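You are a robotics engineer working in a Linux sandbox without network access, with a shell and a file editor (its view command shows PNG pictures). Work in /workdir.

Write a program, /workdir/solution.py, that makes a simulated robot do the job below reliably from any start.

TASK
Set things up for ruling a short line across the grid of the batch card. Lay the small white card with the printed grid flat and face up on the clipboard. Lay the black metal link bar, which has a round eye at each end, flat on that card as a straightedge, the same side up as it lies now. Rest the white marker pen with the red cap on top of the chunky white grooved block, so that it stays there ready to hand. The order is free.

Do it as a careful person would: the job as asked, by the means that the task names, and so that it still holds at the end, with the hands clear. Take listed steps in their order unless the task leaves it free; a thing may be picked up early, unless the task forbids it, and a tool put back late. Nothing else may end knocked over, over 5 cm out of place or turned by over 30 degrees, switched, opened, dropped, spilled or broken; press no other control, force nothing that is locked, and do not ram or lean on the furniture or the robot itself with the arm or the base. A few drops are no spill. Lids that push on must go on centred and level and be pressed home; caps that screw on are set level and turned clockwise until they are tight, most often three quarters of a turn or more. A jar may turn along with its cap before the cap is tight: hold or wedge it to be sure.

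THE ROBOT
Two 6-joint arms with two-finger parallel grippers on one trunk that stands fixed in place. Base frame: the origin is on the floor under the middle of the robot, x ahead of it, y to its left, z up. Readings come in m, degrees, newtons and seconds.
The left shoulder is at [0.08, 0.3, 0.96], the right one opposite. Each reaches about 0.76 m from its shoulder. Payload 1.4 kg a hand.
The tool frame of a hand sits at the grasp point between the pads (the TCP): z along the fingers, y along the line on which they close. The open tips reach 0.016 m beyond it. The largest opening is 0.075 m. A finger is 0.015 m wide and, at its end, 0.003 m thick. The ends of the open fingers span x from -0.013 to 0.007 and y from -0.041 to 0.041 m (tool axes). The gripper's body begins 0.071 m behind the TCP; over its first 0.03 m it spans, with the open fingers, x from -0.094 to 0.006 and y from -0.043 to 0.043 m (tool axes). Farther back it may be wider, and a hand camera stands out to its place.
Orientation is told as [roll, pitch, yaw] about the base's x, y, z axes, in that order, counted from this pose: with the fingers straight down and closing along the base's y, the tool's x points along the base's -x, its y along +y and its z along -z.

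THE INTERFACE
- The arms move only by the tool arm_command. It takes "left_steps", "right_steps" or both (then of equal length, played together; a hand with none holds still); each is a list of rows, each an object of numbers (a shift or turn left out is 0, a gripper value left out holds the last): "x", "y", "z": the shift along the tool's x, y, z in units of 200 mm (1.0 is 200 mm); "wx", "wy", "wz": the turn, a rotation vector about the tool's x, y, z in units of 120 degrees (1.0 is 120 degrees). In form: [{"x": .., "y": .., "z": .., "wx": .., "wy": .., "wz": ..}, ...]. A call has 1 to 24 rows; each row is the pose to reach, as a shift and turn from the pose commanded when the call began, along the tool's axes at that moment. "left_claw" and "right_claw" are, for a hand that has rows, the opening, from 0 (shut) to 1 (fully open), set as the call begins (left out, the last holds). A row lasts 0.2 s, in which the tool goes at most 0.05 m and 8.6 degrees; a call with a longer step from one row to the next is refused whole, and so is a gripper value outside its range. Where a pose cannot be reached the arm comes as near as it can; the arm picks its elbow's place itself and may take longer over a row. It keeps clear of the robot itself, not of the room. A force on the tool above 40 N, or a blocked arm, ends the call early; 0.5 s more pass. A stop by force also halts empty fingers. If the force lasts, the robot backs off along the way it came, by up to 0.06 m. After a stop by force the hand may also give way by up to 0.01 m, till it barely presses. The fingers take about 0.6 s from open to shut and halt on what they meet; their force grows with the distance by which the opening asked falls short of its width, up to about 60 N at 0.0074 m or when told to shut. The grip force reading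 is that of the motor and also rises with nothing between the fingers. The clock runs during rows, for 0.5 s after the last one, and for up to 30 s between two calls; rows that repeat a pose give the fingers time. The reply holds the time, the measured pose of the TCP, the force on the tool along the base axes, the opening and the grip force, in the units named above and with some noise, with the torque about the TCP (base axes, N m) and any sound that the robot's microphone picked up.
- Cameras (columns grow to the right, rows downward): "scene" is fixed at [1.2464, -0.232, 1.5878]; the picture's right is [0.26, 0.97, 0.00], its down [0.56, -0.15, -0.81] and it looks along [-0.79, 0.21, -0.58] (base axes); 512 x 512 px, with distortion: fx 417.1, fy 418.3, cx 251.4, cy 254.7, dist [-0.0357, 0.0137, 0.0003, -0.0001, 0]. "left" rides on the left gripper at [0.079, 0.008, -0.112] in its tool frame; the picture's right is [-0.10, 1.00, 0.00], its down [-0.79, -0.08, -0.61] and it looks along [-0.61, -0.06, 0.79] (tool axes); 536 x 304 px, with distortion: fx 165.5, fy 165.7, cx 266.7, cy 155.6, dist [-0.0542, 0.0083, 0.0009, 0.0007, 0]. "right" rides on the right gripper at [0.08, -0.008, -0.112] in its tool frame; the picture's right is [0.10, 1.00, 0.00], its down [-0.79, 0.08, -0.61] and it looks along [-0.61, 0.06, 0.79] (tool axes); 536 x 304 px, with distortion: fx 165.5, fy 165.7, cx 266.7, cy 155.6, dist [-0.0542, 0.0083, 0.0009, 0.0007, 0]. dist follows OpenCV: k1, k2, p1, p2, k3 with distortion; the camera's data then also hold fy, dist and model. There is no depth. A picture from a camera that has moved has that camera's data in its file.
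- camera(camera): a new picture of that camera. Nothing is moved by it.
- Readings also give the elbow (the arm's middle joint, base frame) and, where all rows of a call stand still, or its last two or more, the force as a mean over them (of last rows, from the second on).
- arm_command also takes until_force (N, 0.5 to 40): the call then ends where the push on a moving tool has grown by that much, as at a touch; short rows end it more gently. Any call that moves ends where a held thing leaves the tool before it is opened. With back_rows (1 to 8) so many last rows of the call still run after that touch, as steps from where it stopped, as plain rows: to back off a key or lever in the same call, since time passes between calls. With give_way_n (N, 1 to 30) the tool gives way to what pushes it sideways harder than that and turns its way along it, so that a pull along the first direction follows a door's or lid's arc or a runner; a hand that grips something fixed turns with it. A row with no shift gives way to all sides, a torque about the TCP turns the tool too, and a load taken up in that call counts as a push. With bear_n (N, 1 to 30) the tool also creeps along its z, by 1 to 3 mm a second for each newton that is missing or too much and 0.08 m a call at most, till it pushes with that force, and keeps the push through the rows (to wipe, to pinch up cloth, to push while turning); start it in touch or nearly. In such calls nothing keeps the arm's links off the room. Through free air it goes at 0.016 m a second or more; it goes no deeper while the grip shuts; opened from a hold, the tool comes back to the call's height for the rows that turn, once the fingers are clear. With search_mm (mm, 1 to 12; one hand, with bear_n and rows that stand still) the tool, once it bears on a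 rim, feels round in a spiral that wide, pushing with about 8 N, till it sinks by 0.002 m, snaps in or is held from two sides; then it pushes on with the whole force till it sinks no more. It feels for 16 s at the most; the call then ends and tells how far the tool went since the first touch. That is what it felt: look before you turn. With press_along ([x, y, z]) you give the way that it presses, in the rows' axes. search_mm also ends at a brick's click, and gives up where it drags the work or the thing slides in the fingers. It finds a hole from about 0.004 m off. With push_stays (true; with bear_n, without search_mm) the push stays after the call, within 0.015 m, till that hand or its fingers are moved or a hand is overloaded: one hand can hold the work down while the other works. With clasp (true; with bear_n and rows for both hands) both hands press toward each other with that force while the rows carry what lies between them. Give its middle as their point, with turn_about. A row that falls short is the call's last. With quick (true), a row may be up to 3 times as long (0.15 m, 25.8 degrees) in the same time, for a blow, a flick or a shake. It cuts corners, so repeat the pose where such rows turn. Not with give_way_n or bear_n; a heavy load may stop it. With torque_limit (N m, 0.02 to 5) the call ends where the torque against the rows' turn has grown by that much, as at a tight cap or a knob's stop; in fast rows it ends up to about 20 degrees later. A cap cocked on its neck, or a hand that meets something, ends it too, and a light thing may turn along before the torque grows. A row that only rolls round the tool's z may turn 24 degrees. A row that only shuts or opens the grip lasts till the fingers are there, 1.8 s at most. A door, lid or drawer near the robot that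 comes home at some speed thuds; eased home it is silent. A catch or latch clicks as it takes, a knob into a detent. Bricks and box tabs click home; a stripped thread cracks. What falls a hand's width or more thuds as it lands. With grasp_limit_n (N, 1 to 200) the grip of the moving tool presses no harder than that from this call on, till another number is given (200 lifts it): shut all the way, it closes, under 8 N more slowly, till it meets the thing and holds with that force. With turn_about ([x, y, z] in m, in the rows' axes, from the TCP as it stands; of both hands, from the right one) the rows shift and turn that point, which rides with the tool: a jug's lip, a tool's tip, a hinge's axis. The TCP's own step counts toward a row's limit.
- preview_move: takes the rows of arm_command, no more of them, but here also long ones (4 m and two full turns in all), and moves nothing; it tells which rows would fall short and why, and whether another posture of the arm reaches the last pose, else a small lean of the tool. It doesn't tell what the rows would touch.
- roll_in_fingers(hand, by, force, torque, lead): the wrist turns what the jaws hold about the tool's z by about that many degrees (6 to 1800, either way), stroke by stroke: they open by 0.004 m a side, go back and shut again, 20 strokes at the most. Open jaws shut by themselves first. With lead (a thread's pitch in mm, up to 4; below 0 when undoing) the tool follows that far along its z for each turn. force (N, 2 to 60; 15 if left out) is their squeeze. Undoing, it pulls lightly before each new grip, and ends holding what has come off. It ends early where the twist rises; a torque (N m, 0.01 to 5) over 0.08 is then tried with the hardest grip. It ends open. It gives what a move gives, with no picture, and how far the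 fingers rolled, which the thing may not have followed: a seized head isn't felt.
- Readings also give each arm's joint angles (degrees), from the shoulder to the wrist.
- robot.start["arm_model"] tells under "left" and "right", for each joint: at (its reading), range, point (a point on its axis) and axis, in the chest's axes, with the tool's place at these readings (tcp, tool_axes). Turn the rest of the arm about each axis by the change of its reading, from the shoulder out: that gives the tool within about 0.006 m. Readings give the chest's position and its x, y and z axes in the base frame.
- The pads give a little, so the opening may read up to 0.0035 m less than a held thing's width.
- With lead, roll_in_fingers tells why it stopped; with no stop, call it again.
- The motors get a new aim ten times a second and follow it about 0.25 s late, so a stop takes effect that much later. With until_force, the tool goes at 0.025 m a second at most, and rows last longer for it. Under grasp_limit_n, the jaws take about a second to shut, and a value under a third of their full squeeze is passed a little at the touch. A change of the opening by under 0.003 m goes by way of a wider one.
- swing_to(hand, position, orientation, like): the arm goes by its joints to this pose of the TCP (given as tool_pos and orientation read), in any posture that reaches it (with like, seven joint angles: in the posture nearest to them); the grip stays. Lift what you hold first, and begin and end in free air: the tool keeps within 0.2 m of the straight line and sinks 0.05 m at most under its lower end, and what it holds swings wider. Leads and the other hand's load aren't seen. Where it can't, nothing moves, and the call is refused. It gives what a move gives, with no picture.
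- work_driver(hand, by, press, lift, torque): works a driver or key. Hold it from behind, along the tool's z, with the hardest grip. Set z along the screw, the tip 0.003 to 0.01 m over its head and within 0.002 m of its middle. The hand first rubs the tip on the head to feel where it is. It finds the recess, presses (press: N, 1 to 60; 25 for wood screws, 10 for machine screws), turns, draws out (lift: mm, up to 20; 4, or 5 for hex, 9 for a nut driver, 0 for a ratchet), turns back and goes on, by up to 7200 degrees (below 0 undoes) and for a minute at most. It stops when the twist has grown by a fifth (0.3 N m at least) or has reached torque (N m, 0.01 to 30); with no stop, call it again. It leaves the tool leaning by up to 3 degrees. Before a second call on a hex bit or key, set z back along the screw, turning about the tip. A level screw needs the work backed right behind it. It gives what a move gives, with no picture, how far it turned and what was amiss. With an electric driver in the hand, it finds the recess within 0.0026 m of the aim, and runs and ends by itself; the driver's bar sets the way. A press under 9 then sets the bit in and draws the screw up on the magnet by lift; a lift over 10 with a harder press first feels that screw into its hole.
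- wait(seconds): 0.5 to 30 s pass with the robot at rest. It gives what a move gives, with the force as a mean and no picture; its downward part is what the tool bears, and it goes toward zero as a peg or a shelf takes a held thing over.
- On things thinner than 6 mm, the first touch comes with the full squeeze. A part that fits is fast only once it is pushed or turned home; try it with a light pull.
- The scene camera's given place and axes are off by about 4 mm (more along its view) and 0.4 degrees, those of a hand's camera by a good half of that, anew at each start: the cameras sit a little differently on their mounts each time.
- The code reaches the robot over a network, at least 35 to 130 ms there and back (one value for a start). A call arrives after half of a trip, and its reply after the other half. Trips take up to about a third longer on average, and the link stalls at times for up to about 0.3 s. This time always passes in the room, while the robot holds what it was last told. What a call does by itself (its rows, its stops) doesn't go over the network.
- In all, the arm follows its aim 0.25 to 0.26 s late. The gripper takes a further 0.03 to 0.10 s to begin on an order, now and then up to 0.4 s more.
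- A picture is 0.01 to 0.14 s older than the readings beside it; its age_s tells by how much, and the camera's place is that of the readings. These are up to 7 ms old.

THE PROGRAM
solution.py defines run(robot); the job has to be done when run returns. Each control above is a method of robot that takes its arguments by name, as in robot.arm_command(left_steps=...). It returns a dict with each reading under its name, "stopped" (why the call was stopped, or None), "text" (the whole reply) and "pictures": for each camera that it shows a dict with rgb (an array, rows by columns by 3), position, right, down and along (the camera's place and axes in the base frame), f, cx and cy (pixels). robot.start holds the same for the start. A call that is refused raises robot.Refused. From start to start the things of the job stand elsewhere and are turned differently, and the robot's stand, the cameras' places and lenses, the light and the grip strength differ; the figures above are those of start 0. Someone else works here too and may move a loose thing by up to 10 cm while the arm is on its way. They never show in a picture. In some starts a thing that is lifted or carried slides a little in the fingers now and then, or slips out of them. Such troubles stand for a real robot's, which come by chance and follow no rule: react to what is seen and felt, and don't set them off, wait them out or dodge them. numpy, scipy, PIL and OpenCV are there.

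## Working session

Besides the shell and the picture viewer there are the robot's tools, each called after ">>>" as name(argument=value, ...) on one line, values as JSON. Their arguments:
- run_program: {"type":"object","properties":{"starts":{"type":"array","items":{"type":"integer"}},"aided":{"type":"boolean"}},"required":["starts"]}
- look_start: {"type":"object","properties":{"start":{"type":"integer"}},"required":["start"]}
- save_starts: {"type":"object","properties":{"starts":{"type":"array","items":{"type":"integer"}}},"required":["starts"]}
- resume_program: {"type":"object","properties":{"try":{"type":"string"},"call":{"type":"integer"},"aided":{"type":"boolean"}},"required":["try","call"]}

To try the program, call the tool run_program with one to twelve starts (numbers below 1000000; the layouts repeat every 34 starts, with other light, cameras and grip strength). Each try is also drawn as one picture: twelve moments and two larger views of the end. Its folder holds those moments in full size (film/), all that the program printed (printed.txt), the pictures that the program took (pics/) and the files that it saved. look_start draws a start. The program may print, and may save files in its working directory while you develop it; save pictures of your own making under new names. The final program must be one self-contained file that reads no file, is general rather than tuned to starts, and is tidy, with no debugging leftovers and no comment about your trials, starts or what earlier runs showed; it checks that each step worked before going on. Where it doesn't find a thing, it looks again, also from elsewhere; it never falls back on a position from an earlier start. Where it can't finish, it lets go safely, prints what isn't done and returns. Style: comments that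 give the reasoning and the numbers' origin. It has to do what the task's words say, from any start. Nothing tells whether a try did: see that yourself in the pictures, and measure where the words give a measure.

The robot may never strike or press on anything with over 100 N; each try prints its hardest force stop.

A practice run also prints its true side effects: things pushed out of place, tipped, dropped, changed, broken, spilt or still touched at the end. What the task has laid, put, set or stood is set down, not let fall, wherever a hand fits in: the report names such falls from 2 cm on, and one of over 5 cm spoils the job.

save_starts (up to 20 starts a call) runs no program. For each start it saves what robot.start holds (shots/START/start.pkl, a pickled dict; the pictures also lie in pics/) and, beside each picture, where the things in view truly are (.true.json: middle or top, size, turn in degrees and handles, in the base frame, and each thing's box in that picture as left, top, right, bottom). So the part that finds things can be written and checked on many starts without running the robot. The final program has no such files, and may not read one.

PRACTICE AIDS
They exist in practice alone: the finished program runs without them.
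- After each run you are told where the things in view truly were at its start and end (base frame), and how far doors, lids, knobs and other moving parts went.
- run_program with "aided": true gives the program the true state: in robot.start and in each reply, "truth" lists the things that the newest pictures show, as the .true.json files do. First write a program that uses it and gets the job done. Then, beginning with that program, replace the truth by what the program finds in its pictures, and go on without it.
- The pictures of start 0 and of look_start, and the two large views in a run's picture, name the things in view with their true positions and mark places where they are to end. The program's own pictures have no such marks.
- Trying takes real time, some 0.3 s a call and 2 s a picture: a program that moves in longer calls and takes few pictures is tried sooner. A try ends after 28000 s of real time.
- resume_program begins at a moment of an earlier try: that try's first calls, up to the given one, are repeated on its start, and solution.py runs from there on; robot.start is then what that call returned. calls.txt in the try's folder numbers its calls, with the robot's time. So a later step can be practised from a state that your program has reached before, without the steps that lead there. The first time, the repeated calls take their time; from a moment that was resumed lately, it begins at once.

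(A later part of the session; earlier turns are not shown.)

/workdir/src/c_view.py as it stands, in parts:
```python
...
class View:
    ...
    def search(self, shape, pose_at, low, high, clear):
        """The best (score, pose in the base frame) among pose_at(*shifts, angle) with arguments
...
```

View /workdir/v/a.png

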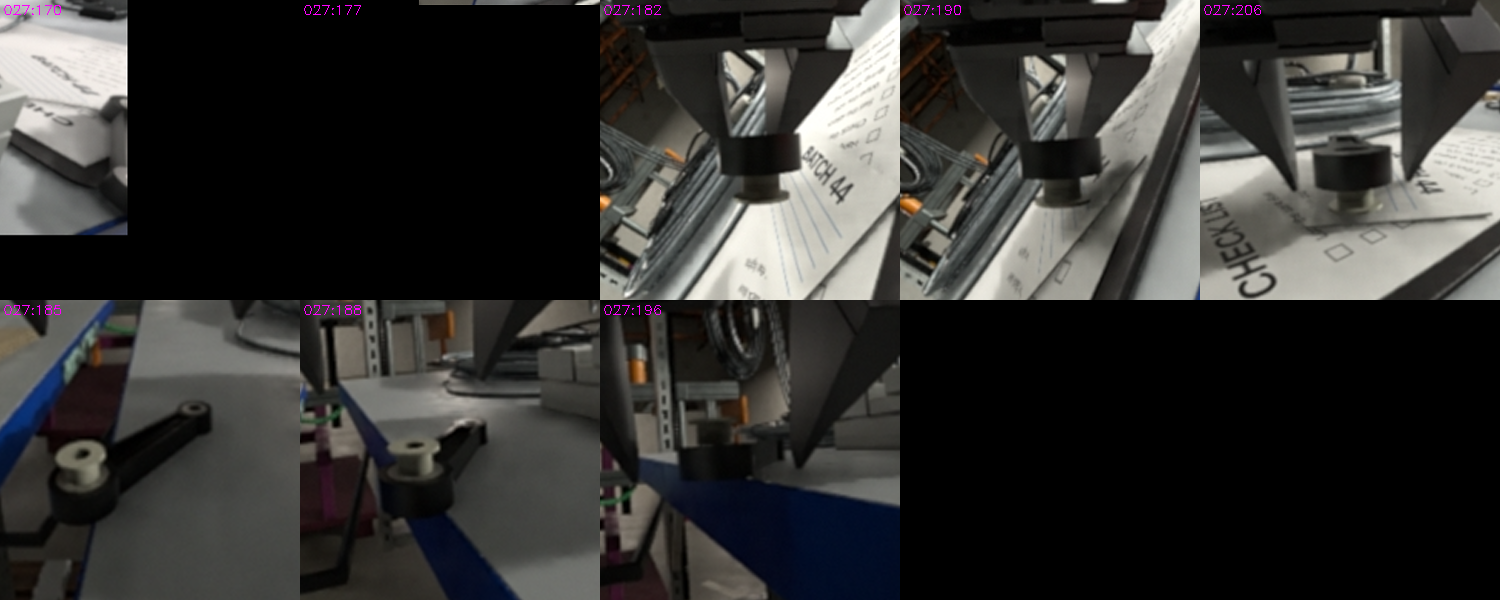

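```bash
cd /workdir; cat > t.py <<'EOF'
import re,glob,numpy as np
np.set_printoptions(precision=1,suppress=True)
R={'link':[],'marker':[]}
for f in glob.glob('runs/02[127]_*/out.txt'):
    Ls=open(f).read().split('\n')
    for i,l in enumerate(Ls):
        m=re.match(r'pick (link|marker) ',l)
        if m:
            pat=re.compile(r'spot '+m.group(1)+r' (ok|NO) ([0-9.]+) .* err \[\s*(\S+)\s+(\S+)\s*\] (\S+)')
            a=[pat.search(x) for x in Ls[i-3:i]]; b=[pat.search(x) for x in Ls[i+1:i+6]]
            a=[x for x in a if x]; b=[x for x in b if x]
            if a and b: R[m.group(1)].append([b[0].group(1)=='ok',float(b[0].group(2))]+[float(x.group(k)) for x in(a[-1],b[0]) for k in(3,4,5)])
for n,r in R.items():
    r=np.array(r); ok=r[r[:,0]>0]; print(n,len(r),len(ok),'mean',ok[:,2:].mean(0),'std',ok[:,2:].std(0),'max',abs(ok[:,2:]).max(0))
EOF
python3 t.py
```

```text
link 41 39 mean [ 1.9  0.5 -0.2  0.5  0.5 -0.3] std [1.9 2.3 0.8 2.6 2.9 1.3] max [9.1 5.1 2.  6.8 7.7 5. ]
marker 32 32 mean [ 1.   2.  -0.   1.8  1.5 -0.7] std [2.4 2.1 0.8 3.1 2.  0.9] max [5.2 5.  2.  7.9 7.  2. ]
```

```bash
cd /workdir && ls && wc -l src/*.py && cat src/a_geom.py src/b_shapes.py
```

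```text
__pycache__
b0.py
ba.py
bench.py
bench2.py
bench3.py
dev.py
devdrop.py
devsol.py
e.py
e1.py
e2.py
e3.py
e4.py
ed.py
ef.py
fitl.py
fm.py
harness.py
jl.py
jo.py
k0.py
kin.py
lay.py
mkds.py
mkds2.py
mkdsb.py
ov.py
pics
pics.py
rep.py
rep2.py
res.py
runs
shots
show.py
sl.py
sm.sh
solution.py
src
start0
t.py
t1.py
t10.py
t11.py
t12.py
t2.py
t3.py
t4.py
t5.py
t6.py
t7.py
t8.py
t9.py
tt.py
u.py
v
x1.txt
z.py
zo.py
zoom.py
  133 src/a_geom.py
  202 src/b_shapes.py
  132 src/c_view.py
  292 src/d_world.py
  184 src/e_arm.py
  340 src/f_job.py
   85 src/g_rods.py
  154 src/h_run.py
 1522 total
import cv2
import numpy as np
from scipy.ndimage import maximum_filter
from scipy.spatial.transform import Rotation

# ------------------------------------------------------------------------------------------
# Poses: 4 x 4 matrices, in metres and degrees. All helpers work on whole stacks of them.
# ------------------------------------------------------------------------------------------


def shift(x=0.0, y=0.0, z=0.0):
    x, y, z = np.broadcast_arrays(x, y, z)
    pose = np.tile(np.eye(4), x.shape + (1, 1))
    pose[..., :3, 3] = np.stack([x, y, z], -1)
    return pose


def turn(axis, degrees):
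    angle = np.radians(degrees)
    i, j = {"x": (1, 2), "y": (2, 0), "z": (0, 1)}[axis]
    pose = np.tile(np.eye(4), angle.shape + (1, 1))
    pose[..., i, i] = pose[..., j, j] = np.cos(angle)
    pose[..., j, i], pose[..., i, j] = np.sin(angle), -np.sin(angle)
    return pose


def spin(vector):
    """The turn by a rotation vector."""
    poses = np.tile(np.eye(4), (np.size(vector) // 3, 1, 1))
    poses[:, :3, :3] = Rotation.from_rotvec(np.reshape(vector, (-1, 3)), degrees=True).as_matrix()
    return poses.reshape(np.shape(vector)[:-1] + (4, 4))


def lying(x, y, z, yaw):
    return shift(x, y, z) @ turn("z", yaw)


def place(pose):
    return pose[..., :3, 3]


def yaw_of(pose):
    return np.degrees(np.arctan2(pose[..., 1, 0], pose[..., 0, 0]))


def apply(pose, points):
    return np.asarray(points) @ np.swapaxes(pose[..., :3, :3], -1, -2) + pose[..., None, :3, 3]


def difference(to, start):
    """Shift and rotation vector, both in base axes, that lead from one pose to another."""
    way, rotation = place(to) - place(start), to[..., :3, :3] @ np.swapaxes(start[..., :3, :3], -1, -2)
    vector = Rotation.from_matrix(rotation.reshape(-1, 3, 3)).as_rotvec(degrees=True)
    return np.concatenate([way, vector.reshape(way.shape)], -1)


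def moved(pose, change):
    """The pose after such a difference: it turns about its own origin."""
    result = spin(change[..., 3:]) @ pose
    result[..., :3, 3] = place(pose) + change[..., :3]
    return result


def apart(one, other):
    """How far apart two poses are; a degree counts as 1.5 mm, as at the end of a hand-sized thing."""
    return norm(difference(one, other) * np.repeat([1, 0.0015], 3), axis=-1)


def wrap(degrees, period=360):
    return (degrees + period / 2) % period - period / 2


def grid(*axes):
    """All combinations of the given values, one to a row."""
    return np.stack(np.meshgrid(*axes, indexing="ij"), -1).reshape(-1, len(axes)).astype(float)


inverse, norm = np.linalg.inv, np.linalg.norm

# ------------------------------------------------------------------------------------------
# The arm. Lengths and joint ranges are those of robot.start["arm_model"].
# ------------------------------------------------------------------------------------------

DOWN = turn("y", 180)                # the tool at orientation [0, 0, 0]
ARM_FOOT = {"left": (0.06, 0.3, 0.96), "right": (0.06, -0.3, 0.96)}    # on the first axis
SHOULDER, UPPER_ARM, FOREARM, WRIST = 0.02, 0.264, 0.2522, 0.074
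ELBOW_STRAIGHT = 13.76               # the elbow's reading when the arm is stretched
WRIST_TO_TCP = (0.044, 0.0, 0.1663)
HOME = np.array([0, 8, 118, 54, 0, 0])
JOINT_LIMITS = np.array([148, 118, 175, 88, 88, 118])


def joints(hand, pose):
    """The six joint angles for a tool pose, and the reach that the arm has to spare there."""
    wrist = place(pose) - pose[..., :3, :3] @ WRIST_TO_TCP - ARM_FOOT[hand]
    swivel = np.arctan2(wrist[..., 1], wrist[..., 0])
    in_plane = turn("z", -np.degrees(swivel)) @ pose
    pitch = np.arctan2(in_plane[..., 0, 2], in_plane[..., 2, 2]) % (2 * np.pi)
    side = np.arcsin(np.clip(in_plane[..., 1, 2], -1, 1))
    rest = turn("y", 180 - np.degrees(pitch)) @ in_plane
    roll = np.arctan2(rest[..., 0, 1], -rest[..., 0, 0])
    out = np.hypot(wrist[..., 0], wrist[..., 1]) - SHOULDER - WRIST * np.sin(pitch)
    up = wrist[..., 2] - WRIST * np.cos(pitch)
    span = np.hypot(out, up)
    bend = np.arccos(np.clip((span**2 - UPPER_ARM**2 - FOREARM**2) / (2 * UPPER_ARM * FOREARM), -1, 1))
    lift = np.arctan2(out, up) - np.arctan2(FOREARM * np.sin(bend), UPPER_ARM + FOREARM * np.cos(bend))
    elbow = bend + np.radians(ELBOW_STRAIGHT)
    angles = np.stack([swivel, lift, elbow, pitch - lift - elbow, side, roll], -1)
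    return np.degrees(angles), UPPER_ARM + FOREARM - span


def tool_pose(hand, angles):
    swivel, lift, elbow, pitch, side, roll = np.moveaxis(angles, -1, 0)
    return (shift(*ARM_FOOT[hand]) @ turn("z", swivel) @ shift(x=SHOULDER)
            @ turn("y", lift) @ shift(z=UPPER_ARM)
            @ turn("y", elbow - ELBOW_STRAIGHT) @ shift(z=FOREARM)
            @ turn("y", pitch + ELBOW_STRAIGHT) @ shift(z=WRIST)
            @ turn("x", -side) @ turn("z", roll) @ shift(*WRIST_TO_TCP))


def heading_to(hand, point):
    return np.degrees(np.arctan2(point[1] - ARM_FOOT[hand][1], point[0] - ARM_FOOT[hand][0]))


def pointing(heading, tilt, roll=0.0):
    """Fingers tilted from straight down toward a heading, then rolled about themselves."""
    return turn("z", heading) @ turn("y", -np.asarray(tilt)) @ DOWN @ turn("z", roll)


def read_pose(reply, hand):
    roll, pitch, yaw = reply[hand + "_orientation"]
    return shift(*reply[hand + "_tool_pos"]) @ turn("z", yaw) @ turn("y", pitch) @ turn("x", roll) @ DOWN


# ------------------------------------------------------------------------------------------
# What the things look like. Sizes are in mm, measured on rectified pictures, in each thing's
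# own frame: origin under its middle, x along its length, z up.
# ------------------------------------------------------------------------------------------

LIGHT, RED, INK = range(3)           # the layers that View makes of a picture


def line(a, b, spacing=10.0):
    """Evenly spread points between two ends."""
    a, b = np.array(a, float), np.array(b, float)
    count = max(1, round(norm(b - a) / spacing))
    return a + np.outer((np.arange(count) + 0.5) / count, b - a)


def rectangle(x0, x1, y0, y1, z):
    return [(x0, y0, z), (x1, y0, z), (x1, y1, z), (x0, y1, z), (x0, y0, z)]


def arc(x, radius, z, first=0, last=360, y=0):
    angles = np.radians(np.linspace(first, last, round((last - first) / 36) + 1))
    return [(x + radius * np.cos(a), y + radius * np.sin(a), z) for a in angles]


class Shape:
    """Edges, and pairs of point sets that differ in one layer of the picture."""

    def __init__(self, radius, edge_share=0.5, knob=()):
        self.radius, self.edge_share = radius / 1000, edge_share
        self.knob = np.float32(knob) / 1000      # a ball (x, y, z, radius) that hides lower parts
        self.edges = np.zeros((0, 10), np.float32)
        self.contrasts = []

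    def edge(self, corners, sign, layer=LIGHT, spacing=10.0, round_by=0.0, half_height=0.0):
        """An outline, anticlockwise. sign: +1 if the layer is higher inside, -1 if lower, 0 if
        either. For a rod (round_by) or an upright wall (half_height) give the middle line:
        where the outline is seen then depends on the viewpoint."""
        for a, b in zip(corners, corners[1:]):
            along = np.subtract(b, a) / norm(np.subtract(b, a))
            rows = [[*point / 1000, *along, round_by / 1000, half_height / 1000, sign, layer]
                    for point in line(a, b, spacing)]
            self.edges = np.vstack([self.edges, np.float32(rows)])

    def contrast(self, layer, high, low, full, ratio=1, broad=True):
        """The layer is higher at the high points than ratio times at the low ones; full is the
        difference that counts in full. Broad contrasts show even from a few mm off."""
        self.contrasts.append((layer, np.float32(high) / 1000, np.float32(low) / 1000, full, ratio, broad))

    def past_knob(self, points, poses):
        """1 for each point that the knob leaves in sight of a camera at the origin, else 0."""
        if not len(self.knob):
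            return np.ones(len(points), np.float32)
        rays, knob = apply(poses, points), apply(poses, self.knob[None, :3])
        share = np.minimum((rays * knob).sum(-1, keepdims=True) / (rays * rays).sum(-1, keepdims=True), 1)
        return np.float32((norm(rays * share - knob, axis=-1) > self.knob[3]) | (points[:, 2] > self.knob[2]))


def bench_shape():
    """The origin is the front left corner of the top. The red tag and the black sensor box
    give a hold along the front edge, which looks the same everywhere."""
    shape = Shape(600)
    for y0, y1 in ((0, -420), (-590, -1100)):
        shape.edge([(0, y0, 0), (0, y1, 0)], +1, spacing=14)
        shape.edge([(0, y0, -38.6), (0, y1, -38.6)], 0, spacing=35)
    shape.edge([(500, 0, 0), (0, 0, 0)], +1, spacing=18)
    tag = [(15, 1), (-10, 1), (-30, -10), (-45, -27)]
    shape.edge([(x, -426, z) for x, z in tag], +1, RED, spacing=7)
    shape.edge([(x, -585, z) for x, z in tag[::-1]], +1, RED, spacing=7)
    shape.edge(rectangle(167, 211, -767, -723, 7), -1, spacing=14, half_height=7)
    for inside, outside in ((-436, -416), (-575, -595)):
        shape.contrast(RED, grid([-12, -4], inside, 0), grid([-12, -4], outside, 0), 0.4)
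    shape.contrast(LIGHT, grid(8, [-30, -90, -330, -400, -620, -700, -800], 0),
                   grid(-6, [-30, -90, -330, -400, -620, -700, -800], 0), 0.6)
    return shape


def clipboard_shape():
    """An A4 sheet in a dark border, with the clip at +y and the print on the -x half."""
    shape = Shape(170)
    shape.edge(rectangle(-105.5, 105.5, -148.7, 148.7, 4), +1, spacing=13)
    for side in (-1, 1):
        shape.contrast(LIGHT, grid(side * 99, [-120, 0, 120], 4), grid(side * 110, [-120, 0, 120], 4), 0.8)
    shape.contrast(LIGHT, grid([-80, 80], [-139, 139], 4), grid([-80, 80], [-152, 156], 4), 0.8)
    rows = range(-110, 110, 11)
    shape.contrast(INK, grid(range(-85, -25, 6), rows, 4), grid(range(15, 50, 6), rows, 4), 0.04, broad=False)
    shape.contrast(INK, grid(range(-45, 46, 6), range(120, 141, 5), 8), grid(range(-45, 46, 6), range(-138, -119, 5), 4),
                   0.1, broad=False)
    return shape


def block_shape():
    """Two end pieces with two screws each; between them, past the cross grooves, a low lane
    on the -y side and two steps on the +y side."""
    shape = Shape(110)
    for face in ((56, 109, -40, 40, 58), (-109, -56, -40, 40, 58), (-39, 39, -40, -8, 57),
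                 (-41, 41, -3.5, 40, 65), (-18.5, 18.5, 12, 40, 71)):
        shape.edge(rectangle(*face), 0, spacing=12)
    for end in (-1, 1):
        top = np.vstack([grid([end * 66, end * 80], [-27, 0, 27], 58), grid(end * 95, [-10, 10], 58)])
        shape.contrast(LIGHT, top, grid(end * 48, [-30, -15, 0, 15, 30], 57), 0.15)
        for y in (-26, 26):
            shape.edge(arc(end * 95.3, 4, 58, y=y)[::2], -1)
            shape.contrast(INK, [(end * 95.3, y, 58)], top[top[:, 1] * y >= 0], 0.2, ratio=4)
    return shape


def card_shape():
    """The heading tells the card from other paper; its edges hardly show on the clipboard."""
    shape = Shape(55, edge_share=0.3)
    shape.edge(rectangle(-63.5, 63.5, -38, 38, 1.5), +1)
    letters = [[(-39, 17), (-39, 26.4), (-32, 26), (-32, 22), (-38, 21.7), (-31, 20.5), (-31.5, 17.3), (-39, 17)],
               [(-27.7, 16), (-23, 27), (-18.3, 16)], [(-26, 19.5), (-20, 19.5)],
               [(-17.5, 26.4), (-8.3, 26.4)], [(-13, 26), (-13, 16)],
               [(3, 24.5), (-1.3, 26.6), (-5, 25), (-6, 21.6), (-5, 18.2), (-1.3, 16.7), (3, 18.8)],
               [(6.9, 16), (6.9, 27)], [(14.8, 16), (14.8, 27)], [(7, 21.7), (14.8, 21.7)],
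               [(28.3, 16), (28.3, 27), (22.8, 19), (30.5, 19)], [(37.6, 16), (37.6, 27), (32.1, 19), (39.8, 19)]]
    strokes = np.vstack([line((*a, 1.5), (*b, 1.5), 2.5) for path in letters for a, b in zip(path, path[1:])])
    band = grid(np.arange(-43, 43.1, 1.5), [13.5, 17, 20, 23, 26, 29.5], 1.5)
    gaps = band[norm(band[:, None] - strokes, axis=2).min(1) > 2.4]
    margin = np.vstack([grid([-30, 0, 30], [33.5, 4, -13, -31], 1.5), grid([-51, 51], [21.5, -13], 1.5)])
    rules = np.array([8.4, 0, -8.4, -16.8, -25.2])
    for xs in ([-36, -30, -23], [-13, -5, 7, 13], [27, 32, 37]):
        shape.contrast(INK, grid(xs, 21.5, 1.5), margin, 0.08, ratio=2.5)
    for x0, x1 in ((-45, -17), (-17, 12), (12, 45)):
        shape.contrast(INK, *[p[(p[:, 0] >= x0) & (p[:, 0] < x1)] for p in (strokes, gaps)], 0.2, broad=False)
    shape.contrast(INK, grid(range(-50, 51, 20), rules, 1.5), grid(range(-50, 51, 20), rules - 4.2, 1.5),
                   0.04, broad=False)
    return shape


def dark_bar(shape, z):
    """Add the tests for a black shank at this height, with lighter ground beside it and past its small end."""
    shank = grid([-26, -14, -2, 10], 0, z)
    for ground in (grid([-32, -18, -4, 10], -24, z - 4), grid([-32, -18, -4, 10], 24, z - 4),
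                   arc(-48.5, 28, 7, 126, 234)):
        shape.contrast(LIGHT, ground, shank, 0.8)
    return shank


LINK_OUTLINE = arc(-48.5, 11.2, 7, 50, 310) + [(27, -10.7, 7)] + arc(43, 16.4, 7, -135, 135) + [(-38, 7.7, 7)]


def link_shape():
    """The pale bush stands out of the big eye at +x, on the side that has to stay up."""
    shape = Shape(55, knob=(43, 0, 20.5, 12.5))
    shape.edge(LINK_OUTLINE, -1, spacing=7, half_height=6.7)
    for x, wall, top, ring, hole in ((43, 16, 25.3, 12, 4.8), (-48.5, 11, 14, 8.5, 3.8)):
        shape.edge([(x, 0, 1), (x, 0, 13), (x, 0, 1)], -1, spacing=6, round_by=wall)
        shape.edge(arc(x, ring, top), +1)
        shape.edge(arc(x, hole, top)[::2], -1)
    black = np.vstack([dark_bar(shape, 12), arc(43, 14.5, 5)[1:]])
    shape.contrast(LIGHT, arc(43, 8, 25.3)[1::2], black, 1.0)
    return shape


def link_on_edge_shape(side):
    """After a fall the link may stand on the rims of its eyes, with the bush toward side * y."""
    shape = Shape(55)
    for x0, x1, z, half in ((-54, -43, 11.2, 10.6), (-36, -5, 12.7, 8.4), (-5, 26, 14.5, 10), (35, 51, 16.4, 15.6)):
        shape.edge([(x0, -6.8, z), (x1, -6.8, z)], -1, spacing=8, half_height=half)
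        shape.edge([(x1, 6.8, z), (x0, 6.8, z)], -1, spacing=8, half_height=half)
    for x, y0, y1, z, radius, sign in ((-48.5, -6, 6, 11.2, 11.2, -1), (43, -6, 6, 16.4, 16.4, -1),
                                       (43, side * 9, side * 16, 16.4, 9, 0)):
        shape.edge([(x, y0, z), (x, y1, z), (x, y0, z)], sign, spacing=4 if sign else 2, round_by=radius)
    shape.edge([(37, side * 18.3, 16.4), (49, side * 18.3, 16.4)], 0, spacing=2, half_height=11.5)
    dark_bar(shape, 15)
    shape.contrast(LIGHT, grid([30, 43, 56], -side * 24, 16), grid([33, 43, 53], 0, [16, 26]), 0.6)
    return shape


def link_upside_down_shape():
    """Then it is black all over, and the bush raises the big eye by 11 mm."""
    shape = Shape(55)
    shape.edge([(x, y, z + 0.107 * (x + 60)) for x, y, z in LINK_OUTLINE], -1, spacing=7, half_height=6.7)
    dark_bar(shape, 16)
    shape.contrast(LIGHT, arc(43, 30, 20, -108, 108), arc(43, 11, 25)[1:], 0.8)
    return shape


def marker_shape():
    """A white barrel between the red cap at +x and a red plug."""
    shape = Shape(60)
    for x0, x1, radius, sign, layer, spacing in ((22, 62, 9.2, +1, RED, 5), (-67, -60, 8.2, +1, RED, 4),
                                                 (-58, 18, 8.2, 0, LIGHT, 10)):
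        shape.edge([(x0, 0, 9), (x1, 0, 9), (x0, 0, 9)], sign, layer, spacing, round_by=radius)
    for x, z, radius, way in ((21, 17, 0, -1), (-60, 17, 0, 1), (57.5, 9, 10.5, 1), (-59, 9, 10.5, -1)):
        shape.edge([(x, -4 * way, z), (x, 4 * way, z)], +1, RED, spacing=2.5, round_by=radius)
    cap, barrel = grid([32, 44, 56], 0, 14), grid([-46, -36, -6, 6], 0, 14)
    for side in (-1, 1):
        shape.contrast(RED, cap, cap + (0, side * 22, -3), 0.4)
    shape.contrast(RED, cap, np.vstack([barrel[2:], [(95, 0, 9)]]), 0.4)
    shape.contrast(RED, [(-64, 0, 15)], [(-46, 0, 14), (-64, 21, 11), (-64, -21, 11)], 0.25)
    shape.contrast(LIGHT, barrel, cap, 0.5)
    return shape


SHAPES = {"bench": bench_shape(), "clipboard": clipboard_shape(), "block": block_shape(),
          "card": card_shape(), "link": link_shape(), "marker": marker_shape(),
          "link, bush left": link_on_edge_shape(1), "link, bush right": link_on_edge_shape(-1),
          "link, bush down": link_upside_down_shape()}
```

```bash
cd /workdir && cat src/c_view.py src/d_world.py
```

```text
# ------------------------------------------------------------------------------------------
# Pictures
# ------------------------------------------------------------------------------------------


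class View:
    """One picture. Poses given to its methods are in the camera's frame (right, down, along)."""

    def __init__(self, picture):
        self.lens = [float(picture[key]) for key in ("f", "fy", "cx", "cy")]
        self.distortion = [float(value) for value in picture["dist"][:4]]
        self.told = np.eye(4)                    # the camera's pose as the robot reports it
        self.told[:3] = np.transpose([picture[key] for key in ("right", "down", "along", "position")])
        self.pose = self.told                    # and as World has corrected it
        rgb = cv2.GaussianBlur(np.float32(picture["rgb"]), (0, 0), 0.6)
        red, green, blue = cv2.split(rgb)
        # Ratios make all three layers the same in sun and shade. Blue is left out of the
        # lightness, so that the bench's blue rim is dark against its top.
        light = np.log((red + green) / 2 + 15)
        redness = np.clip((red - np.maximum(green, blue)) / (red + 25), 0, 1)
        ink = np.minimum(cv2.morphologyEx(light, cv2.MORPH_BLACKHAT, np.ones((11, 11))), 0.7)
        self.layers = [light, redness, ink]
        self.soft_layers = [cv2.GaussianBlur(layer, (0, 0), 1.2) for layer in self.layers]
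        self.slopes = cv2.merge([cv2.Sobel(layer, -1, *order) / 8
                                 for layer in (light, redness) for order in ((1, 0), (0, 1))])
        self.soft_slopes = 2 * cv2.GaussianBlur(self.slopes, (0, 0), 2.5)
        self.clear = np.zeros(light.shape, np.float32)       # 1 where nothing known is in the way
        self.clear[3:-3, 3:-3] = 1

    def pixels(self, points):
        (fx, fy, cx, cy), (k1, k2, p1, p2) = self.lens, self.distortion
        depth = np.maximum(points[..., 2], 1e-3)
        x, y = points[..., 0] / depth, points[..., 1] / depth
        r2 = np.minimum(x * x + y * y, 5)        # beyond the picture's corners the model fails
        gain = 1 + r2 * (k1 + k2 * r2) + 2 * (p1 * y + p2 * x)
        return np.stack([fx * (x * gain + p2 * r2) + cx, fy * (y * gain + p1 * r2) + cy], -1).clip(-3e3, 3e3)

    @staticmethod
    def sample(image, pixels):
        spots = np.float32(pixels).reshape(-1, pixels.shape[-2], 2)
        return cv2.remap(image, spots, None, cv2.INTER_LINEAR).reshape(pixels.shape[:-1] + image.shape[2:])

    def without(self, points, clear):
        """A mask, less what a convex body covers."""
        points = points[points[:, 2] > 0.4 * norm(points[:, :2], axis=1)]
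        if not len(points):
            return clear
        hull = cv2.convexHull(np.int32(self.pixels(points)))
        return cv2.polylines(cv2.fillConvexPoly(clear.copy(), hull, 0), [hull], True, 0, 4)

    def outline(self, edges, poses):
        """Where the edge points are seen, and their outward normals in the picture."""
        poses = np.float32(poses)
        points, up = apply(poses, edges[:, :3]), poses[..., None, :3, 2]
        normals = np.cross(points, edges[:, 3:6] @ np.swapaxes(poses[..., :3, :3], -1, -2))
        normals /= norm(normals, axis=-1, keepdims=True) + 1e-9
        points += normals * edges[:, 6:7] + up * edges[:, 7:8] * np.sign((normals * up).sum(-1, keepdims=True))
        return self.pixels(points), normals[..., :2] / (norm(normals[..., :2], axis=-1, keepdims=True) + 1e-9)

    def inward_slope(self, edges, pixels, normals, soft=False):
        """The rise of each edge's layer per pixel toward the inside, and the square of its whole slope."""
        slopes = self.sample(self.soft_slopes if soft else self.slopes, pixels)
        across, down = (np.where(edges[:, 9] == RED, slopes[..., 2 + i], slopes[..., i]) for i in (0, 1))
        return -across * normals[..., 0] - down * normals[..., 1], across * across + down * down + 1e-9

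    def edge_strength(self, edges, pixels, normals, soft=False):
        """0 to 1 for each point: is there an edge of the right kind and direction?"""
        inward, whole = self.inward_slope(edges, pixels, normals, soft)
        inward = np.where(edges[:, 8] == 0, abs(inward), np.maximum(inward * edges[:, 8], 0))
        # 3 % a pixel is about twice the grain; the power halves the score at 24 degrees off.
        return inward / (inward + 0.03) * np.square(np.square(inward * inward / whole))

    def score(self, shape, poses, clear, stage):
        """How well a shape fits at each pose, up to 1. Stage 0 tests only the broad contrasts,
        stage 1 everything in the softened picture, stage 2 everything in the sharp one.
        What is hidden counts as a poor fit, but not as evidence against."""
        hidden, poses, terms = 0.25, np.float32(poses), []
        for layer, high, low, full, ratio, broad in shape.contrasts:
            if broad or stage:
                means, scatter, shown = [], 0, 1
                for points in (high, low):
                    pixels = self.pixels(apply(poses, points))
                    seen = self.sample(clear, pixels) * shape.past_knob(points, poses)
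                    values = self.sample((self.layers if stage == 2 else self.soft_layers)[layer], pixels)
                    shares = seen / (seen.sum(-1, keepdims=True) + 1e-6)
                    means.append((values * shares).sum(-1))
                    scatter += np.sqrt((np.square(values - means[-1][:, None]) * shares).sum(-1))
                    shown = np.minimum(shown, 2.5 * seen.mean(-1))
                # In clutter the points of one set differ as much as the two sets do.
                term = np.tanh(1.5 * (means[0] - ratio * means[1]) / np.hypot(full, (0.6, 1, 1.3)[stage] * scatter))
                terms.append(shown * term + (1 - shown) * hidden)
        # A geometric mean, so that one failed test outweighs several passed by chance.
        contrast = np.exp(np.log(np.maximum(terms, 0) + 0.1 + 0.07 * np.minimum(terms, 0)).mean(0)) - 0.1
        if not stage:
            return contrast
        pixels, normals = self.outline(shape.edges, poses)
        seen = self.sample(clear, pixels)
        edges = self.edge_strength(shape.edges, pixels, normals, stage == 1) * seen + (1 - seen) * hidden
        counted = shape.past_knob(shape.edges[:, :3], poses)
        return shape.edge_share * (edges * counted).sum(-1) / counted.sum(-1) + (1 - shape.edge_share) * contrast

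    def search(self, shape, pose_at, low, high, clear):
        """The best (score, pose in the base frame) among pose_at(*shifts, angle) with arguments
        from low to high. The peaks of a 6 mm grid are climbed in ever finer steps."""
        to_camera = inverse(self.pose)
        mm = np.array([0.001] * (len(low) - 1) + [np.degrees(0.0013 / shape.radius)])

        def rate(spots, stage):
            flat = spots.reshape(-1, len(mm))
            parts = [self.score(shape, to_camera @ pose_at(*flat[i:i + 4000].T), clear, stage)
                     for i in range(0, len(flat), 4000)]
            return np.concatenate(parts).reshape(spots.shape[:-1])

        axes = [np.linspace(a, b, round((b - a) / step) + 1) for a, b, step in zip(low, high, 6 * mm)]
        spots = np.stack(np.meshgrid(*axes), -1)
        few = spots[..., 0].size < 2000          # then the costly test can be afforded at once
        scores = rate(spots, int(few))
        peaks = few | (scores == maximum_filter(scores, 3, mode="nearest"))
        spots, scores = spots[peaks], scores[peaks]
        steps = grid(*np.outer(mm, [0, -1, 1]))
        rounds = ([(20, 3, 1), (10, 2, 1), (8, 1.5, 2)] if few else
                  [(300, 3, 0), (60, 3, 1), (30, 3, 1), (15, 2, 1), (15, 1.5, 2)])
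        for keep, step, stage in rounds + [(6, 1.5, 2), (4, 1, 2), (3, 1, 2), (2, 0.5, 2)]:
            spots = spots[np.argsort(-scores)[:keep]]
            if keep in (30, 15):                 # most shapes fit nearly as well end for end
                spots = np.vstack([spots, spots[:3] + np.append(0 * mm[1:], 180)])
            trials = spots[:, None] + steps * step
            rated = rate(trials, stage)
            spots, scores = trials[np.arange(len(trials)), rated.argmax(1)], rated.max(1)
        return scores.max(), pose_at(*spots[scores.argmax(), :, None])[0]


# ------------------------------------------------------------------------------------------
# Where everything is
# ------------------------------------------------------------------------------------------

BENCH_TOP = 0.9
PAPER_TOP, BLOCK_TOP = 0.904, 0.958
HALF_SIZE = {"clipboard": (0.114, 0.16), "block": (0.109, 0.04), "card": (0.0635, 0.038),
             "link": (0.0595, 0.016), "marker": (0.0675, 0.01)}
HEIGHT = {"block": 0.058, "link": 0.026, "marker": 0.018}
GOOD_FIT = {"bench": 0.45, "clipboard": 0.6, "block": 0.64, "card": 0.58, "link": 0.7, "marker": 0.66}
# Parts that hide a thing or look like it, as boxes in their landmark's frame.
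PARTS = {"block": ("block", (-0.107, -0.038, 0.012), (0.107, 0.038, 0.058)),
         "clip": ("clipboard", (-0.048, 0.122, 0.006), (0.048, 0.152, 0.018)),
         "link": ("link", (-0.058, -0.012, 0.002), (0.058, 0.012, 0.016)),
         "sensor": ("bench", (0.169, -0.765, 0.005), (0.209, -0.725, 0.02)),
         "tag": ("bench", (-0.045, -0.585, -0.01), (0.012, -0.426, 0)),
         "rim": ("bench", (0, -0.3, -0.039), (0, 0, -0.008)),
         "coil": ("bench", (0.28, -0.7, 0), (0.6, -0.25, 0))}
IGNORED = {"block": [], "clipboard": ["block"], "card": ["block", "link", "clip", "tag", "sensor", "coil"],
           "link": ["block", "clip", "sensor", "rim", "coil"], "marker": ["block", "tag"]}
# The stretches of the bench, from its left end, that are searched one by one, and the one in
# which each thing is kept.
STRETCHES = [(-0.16, 0.006), (-0.3, -0.14), (-0.6, -0.28), (-0.86, -0.58)]
USUAL_STRETCH = {"link": 0, "marker": 0, "block": 1, "clipboard": 2, "card": 3}
# What belongs to the bench, as boxes measured from its front left corner.
FURNITURE = [((0, -1.6, -0.04), (0.8, 0, 0)),                    # the top
             ((0.06, 0.084, -0.04), (0.8, 0.8, 0)),              # the next bench
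             ((-0.02, 0.088, -0.9), (0.11, 0.16, 1.0)),          # the post with its pipe and hook
             ((-0.05, -0.585, -0.045), (0.018, -0.426, 0)),      # the red tag
             ((0.045, -1.2, 0), (0.4, -0.84, 0.2)),              # the clamping fixture
             ((0.16, -0.85, 0.1), (0.24, -0.81, 0.17)),          # its swing stop
             ((0.167, -0.767, 0), (0.211, -0.723, 0.022)),       # the sensor box
             ((0.28, -0.7, 0), (0.8, -0.2, 0.04))]               # the coil of cable
CLIP = (-0.052, 0.115, 0), (0.052, 0.16, 0.019)                   # in the clipboard's frame
BLOCK_STEPS = (-0.041, 0, 0), (0.041, 0.04, 0.071)                # in the block's
NO_LOAD = np.zeros((0, 3))


def body(name):
    """Points all over the box that holds the link or the marker."""
    x, y = HALF_SIZE[name]
    return grid(np.linspace(-x, x, 7), [-y, y], [0, HEIGHT[name]])


def finger_corners(width):
    """The two fingers, in tool axes: pyramids with flat inner faces, as the hand cameras show."""
    finger = np.array([(0.007, 0, 0.016), (0.007, 0.003, 0.016), (-0.01, 0, 0.01), (-0.07, 0, -0.06),
                       (0.009, 0, -0.062), (0.009, 0.022, -0.062), (-0.02, 0.022, -0.08)])
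    return [(finger + (0, width / 2, 0)) * (1, side, 1) for side in (-1, 1)]


class World:
    """A Kalman filter over the three large things and the errors of cameras and arms.

    The hands are several degrees from where they are read, which would be centimetres on the
    bench. So each picture is first fitted to the edges of bench, clipboard and block. An arm's
    error is modelled as joint offsets, large in the wrist, that leave the TCP's place nearly right
    in the home posture; a shift of the camera on its mount; and a remainder (play, sag) that holds
    only near the posture in which it was seen."""

    SIZE = 51
    SLOTS = {"bench": slice(0, 3), "clipboard": slice(3, 6), "block": slice(6, 9),
             "scene": slice(9, 15), "left": slice(15, 33), "right": slice(33, SIZE)}
    JOINTS, SHIFT, MOUNT, REST = slice(0, 6), slice(6, 9), slice(9, 12), slice(12, 18)
    REMAINDER = np.array([0.0025] * 3 + [0.4] * 3)
    FIRST_SIGHT = np.array([0.008, 0.008, 1.0])

    def __init__(self, robot):
        self.robot = robot
        self.state = np.zeros(self.SIZE)
        arm = [0.5] * 3 + [2.8] * 3 + [0.002] * 3 + [0.0025] * 3 + list(self.REMAINDER)    # the robot's stated errors
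        self.spread = np.diag(np.square([0.0] * 9 + [0.005] * 3 + [0.4] * 3 + arm * 2))
        self.mounts = {hand: inverse(read_pose(robot.start, hand)) @ View(robot.start["pictures"][hand]).told
                       for hand in ARM_FOOT}
        self.reply = robot.start                 # the newest readings
        self.last_look = {}                      # hand: its read pose at its last picture
        self.things = {}                         # name: pose, as last seen
        self.loads = dict.fromkeys(ARM_FOOT, NO_LOAD)    # points of what each hand holds, in tool axes
        self.forms = {name: name for name in HALF_SIZE}  # which of SHAPES each thing shows
        self.handled = set()                     # the things that the fingers have been at
        self.lane_votes = 0.0
        self.random = np.random.default_rng(0)

    def nearness(self, hand, reading):
        """How much of the remainder still holds: it fades over 15 cm or 50 degrees."""
        change = difference(reading, self.last_look.get(hand, reading))
        return np.exp(-norm(change[..., :3], axis=-1) / 0.15 - norm(change[..., 3:], axis=-1) / 50)[..., None]

    def error(self, hand, reading, state):
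        """What has to be added to a read pose to get the true one."""
        own, angles = state[..., self.SLOTS[hand]], joints(hand, reading)[0]
        error, at_home = (difference(tool_pose(hand, posture + own[..., self.JOINTS]), tool_pose(hand, posture))
                          for posture in (angles, HOME))
        error[..., :3] += own[..., self.SHIFT] - at_home[..., :3]
        return error + own[..., self.REST] * self.nearness(hand, reading)

    def true_pose(self, hand, reading):
        return moved(reading, self.error(hand, reading, self.state))

    def reading_for(self, hand, pose):
        return moved(pose, self.error(hand, pose, -self.state))

    def landmark_pose(self, name, state):
        x, y, yaw = np.moveaxis(state[..., self.SLOTS[name]], -1, 0)
        return lying(x, y, BENCH_TOP, yaw)

    def note(self, name, pose):
        """Record a thing; a landmark starts afresh in the filter."""
        self.things[name] = pose
        if name in self.SLOTS:
            slot = self.SLOTS[name]
            self.state[slot] = *place(pose)[:2], yaw_of(pose)
            self.spread[slot, :] = self.spread[:, slot] = 0
            self.spread[slot, slot] = np.diag(self.FIRST_SIGHT**2)

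    def look(self, camera):
        """A new picture with its corrected pose."""
        if camera != "scene":                    # the hand sways for a second after a move
            self.reply = self.robot.wait(seconds=1.0)
        view, slot = View(self.robot.camera(camera=camera)["pictures"][camera]), self.SLOTS[camera]
        if camera == "scene":
            def camera_pose(state):
                return moved(view.told, state[..., slot])
        else:
            mount = self.mounts[camera]
            reading = view.told @ inverse(mount)
            palm = [(x, side * y, z) for side in (-1, 1)
                    for x, y, z in ((0.008, 0.046, -0.058), (-0.02, 0.06, -0.085), (-0.05, 0.06, -0.12))]
            for part in finger_corners(self.reply[camera + "_width"]) + [palm, self.loads[camera]]:
                view.clear = view.without(apply(inverse(mount), part), view.clear)
            keep, noise = np.ones(self.SIZE), np.zeros(self.SIZE)
            keep[slot][self.REST] = 0.9 * self.nearness(camera, reading)
            noise[slot][self.REST] = self.REMAINDER * np.sqrt(1 - keep[slot][self.REST]**2)
            noise[3:9] = [0.0004, 0.0004, 0.1] * 2                   # loose things may creep
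            self.state *= keep
            self.spread = self.spread * np.outer(keep, keep) + np.diag(noise**2)
            self.last_look[camera] = reading

            def camera_pose(state):
                tool = moved(reading, self.error(camera, reading, state))
                return tool @ shift(*np.moveaxis(state[..., slot][..., self.MOUNT], -1, 0)) @ mount
        view.fit = self.register(view, camera_pose) if "bench" in self.things else 0.0
        view.pose = camera_pose(self.state)
        if "block" in self.things:
            self.check_block_side(view)
        return view

    def check_block_side(self, view):
        """The block looks much the same end for end, so all pictures vote on where its lane is."""
        both = self.things["block"] @ turn("z", [0, 180])
        self.lane_votes += view.score(SHAPES["block"], inverse(view.pose) @ both, view.clear, 2) @ (1, -1)
        if self.lane_votes < 0:
            self.state[self.SLOTS["block"]][2] += 180
            self.things["block"], self.lane_votes = both[1], -self.lane_votes

    def unhidden(self, view, camera_pose, parts=("block",)):
        """The clear part of a picture, less where these parts of the landmarks are."""
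        clear = view.clear
        for name, low, high in (PARTS[part] for part in parts):
            if name in self.things:
                clear = view.without(apply(inverse(camera_pose) @ self.things[name], grid(*np.linspace(low, high, 5).T)), clear)
        return clear

    def register(self, view, camera_pose):
        """Update the filter from the landmarks' edges. Returns the share of them that fit."""
        names = [name for name in self.SLOTS if name in self.things]
        edges = np.vstack([SHAPES[name].edges for name in names])
        on_block = np.concatenate([[name == "block"] * len(SHAPES[name].edges) for name in names])

        def outline(state):
            to_camera = inverse(camera_pose(state))
            parts = [view.outline(SHAPES[name].edges, to_camera @ self.landmark_pose(name, state)) for name in names]
            return [np.concatenate(part, -2) for part in zip(*parts)]

        def slopes(state, normals):
            nudges = np.diag(np.sqrt(np.diag(self.spread)) * 0.1 + 1e-9)
            pixels = outline(np.vstack([state, state + nudges]))[0]
            return ((pixels[1:] - pixels[0]) * normals).sum(-1).T / np.diag(nudges)

        def settle(state):
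            """Pull the outline onto the nearest fitting edges, with a shrinking catch range."""
            for step, catch in enumerate((8, 5, 4, 3, 2.5, 2)):
                pixels, normals = outline(state)
                if step % 3 == 0:
                    slope, past_block = slopes(state, normals), self.unhidden(view, camera_pose(state))
                offsets = np.arange(-catch - 0.5, catch + 0.6, 0.5)
                probes = pixels + offsets[:, None, None] * normals
                seen = worth * np.where(on_block, view.sample(view.clear, pixels), view.sample(past_block, pixels))
                strength = view.edge_strength(edges, probes, normals) * view.sample(view.clear, probes)
                steepness = abs(view.inward_slope(edges, probes, normals)[0])
                strength *= steepness == maximum_filter(steepness, (3, 1))
                strength = strength[1:-1] * np.exp(-(offsets[1:-1, None] / catch)**2)
                gaps, found = offsets[1 + strength.argmax(0)], strength.max(0) * seen
                wanted = gaps + slope @ (state - self.state)
                for _ in range(2):
                    # Neighbouring points share their errors, so each counts as 1.4 pixels of noise.
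                    weights = 0.5 * found / (1 + (gaps / (0.4 * catch))**2)**2
                    spread = np.linalg.solve(np.eye(self.SIZE) + self.spread @ (slope.T * weights) @ slope, self.spread)
                    change = spread @ (slope.T * weights) @ wanted
                    gaps = wanted - slope @ change
                state = self.state + change
            surprise = change @ (slope.T * weights) @ gaps           # squared, in standard deviations
            return found.sum() - 0.2 * seen.sum() - surprise / 4, found.sum() / (seen.sum() + 5), state, spread

        # Distant points crowd into few pixels and tell less.
        gaps = norm(np.diff(outline(self.state)[0], axis=0), axis=1)
        worth = np.minimum(np.minimum(np.r_[gaps, 6], np.r_[6, gaps]) / 6, 1)
        guesses = self.random.multivariate_normal(self.state, self.spread, 2500, check_valid="ignore")
        pixels, normals = outline(guesses)
        merit = ((view.edge_strength(edges, pixels, normals, True) - 0.2) * view.sample(view.clear, pixels)) @ worth
        starts = [self.state, *guesses[np.argsort(-merit)[:9]]]
        _, fit, state, spread = max(map(settle, starts), key=lambda result: result[0])
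        if fit > 0.35:                           # chance matches reach about 0.25
            self.state, self.spread = state, (spread + spread.T) / 2
            self.things.update({name: self.landmark_pose(name, state) for name in names})
        return fit

    def obstacles(self, but=()):
        """Boxes (pose, low corner, high corner) that the hands keep clear of, the bench's top first."""
        bench = self.things["bench"]
        boxes = [(bench, low, high) for low, high in FURNITURE]
        for name, top in HEIGHT.items():
            if name in self.things and name not in but:
                x, y = HALF_SIZE[name]
                boxes.append((self.things[name], (-x, -y, 0), (x, y, top)))
        if "block" in self.things and "block" not in but:
            boxes.append((self.things["block"], *BLOCK_STEPS))
        if "clipboard" in self.things:
            boxes.append((self.things["clipboard"], *CLIP))
        return boxes

    def local(self, name, points):
        """Points of the base frame in a thing's own."""
        return apply(inverse(self.things[name]), points)

    def surface(self, x, y):
        """The height of the bench, or of the clipboard where that lies."""
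        points = self.local("clipboard", np.stack([x, y, 0 * x], -1))
        return np.where((abs(points[..., :2]) < HALF_SIZE["clipboard"]).all(-1), PAPER_TOP, BENCH_TOP)

    def regions(self, name, within):
        """Where to seek a thing, as (middle, half size, height at x and y, allowance), the likeliest
        first. Where it is expected, part of it will do; where it has no business, it has to show clearly."""
        corner, pose = place(self.things["bench"])[:2], self.things.get(name)
        surface = self.surface if name not in self.SLOTS else lambda x, y: BENCH_TOP
        if pose is not None:
            yield place(pose)[:2], 0.012, lambda x, y: place(pose)[2], 0.15
            if within != 0:
                yield place(pose)[:2], within or 0.13, surface, 0.0
        if name in self.handled and within != 0:
            yield place(self.things["block"])[:2], (0.1, 0.04), lambda x, y: BLOCK_TOP, -0.03
        if pose is None or within is None:
            for index in np.argsort(abs(np.arange(len(STRETCHES)) - USUAL_STRETCH[name])):
                right, left = STRETCHES[index]
                yield (corner + (0.16, (left + right) / 2), (0.16, (left - right) / 2), surface,
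                       0.0 if index == USUAL_STRETCH[name] else -0.06)

    def spot(self, view, name, within=0.13, any_form=False):
        """Seek a thing in a picture, up to so far from where it is believed to be (None: all over
        the bench), and record it. False if it isn't seen."""
        corner, pose = place(self.things["bench"])[:2], self.things.get(name)
        clear = self.unhidden(view, view.pose, IGNORED[name])
        # Only the robot's own handling can have tipped a thing over.
        forms = [form for form in SHAPES if form.startswith(name) and any_form and name in self.handled]
        best, found = 0.0, None
        self.tried = []  #DBG
        for middle, half, height, allowance in self.regions(name, within):
            expected = allowance > 0
            yaws = yaw_of(pose) + np.array([-7, 7]) if expected else (0, 355)
            low = *np.clip(middle - half, corner + (-0.01, -0.9), corner + (0.35, 0)), yaws[0]
            high = *np.clip(middle + half, corner + (0.01, -0.89), corner + (0.36, 0.006)), yaws[1]
            on_block = np.max(height(*middle[:, None])) > BLOCK_TOP - 0.02
            for form in forms if forms and not expected else [self.forms[name]]:
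                score, candidate = view.search(SHAPES[form], lambda x, y, yaw: lying(x, y, height(x, y), yaw),
                                               low, high, view.clear if on_block else clear)
                self.tried.append((score, candidate, form))  #DBG
                # In a close call the expected place wins, and so does the right side up.
                merit = score + 0.03 * expected - 0.05 * (form != name)
                if score > GOOD_FIT[name] - allowance and merit > best:
                    best, found = merit, (score, candidate, form)
            if best > GOOD_FIT[name] + 0.07 and (found[2] == name or not expected):
                break
        self.last_score = found or max(self.tried, key=lambda t: t[0])  #DBG
        if found is None:
            return False
        score, candidate, self.forms[name] = found
        # The filter knows a landmark better than one picture does, unless it has clearly been moved.
        if pose is not None and name in self.SLOTS and (apart(candidate, pose) < 0.008 or score < GOOD_FIT[name]):
            return apart(candidate, pose) < 0.008
        self.note(name, candidate)
        return True
```

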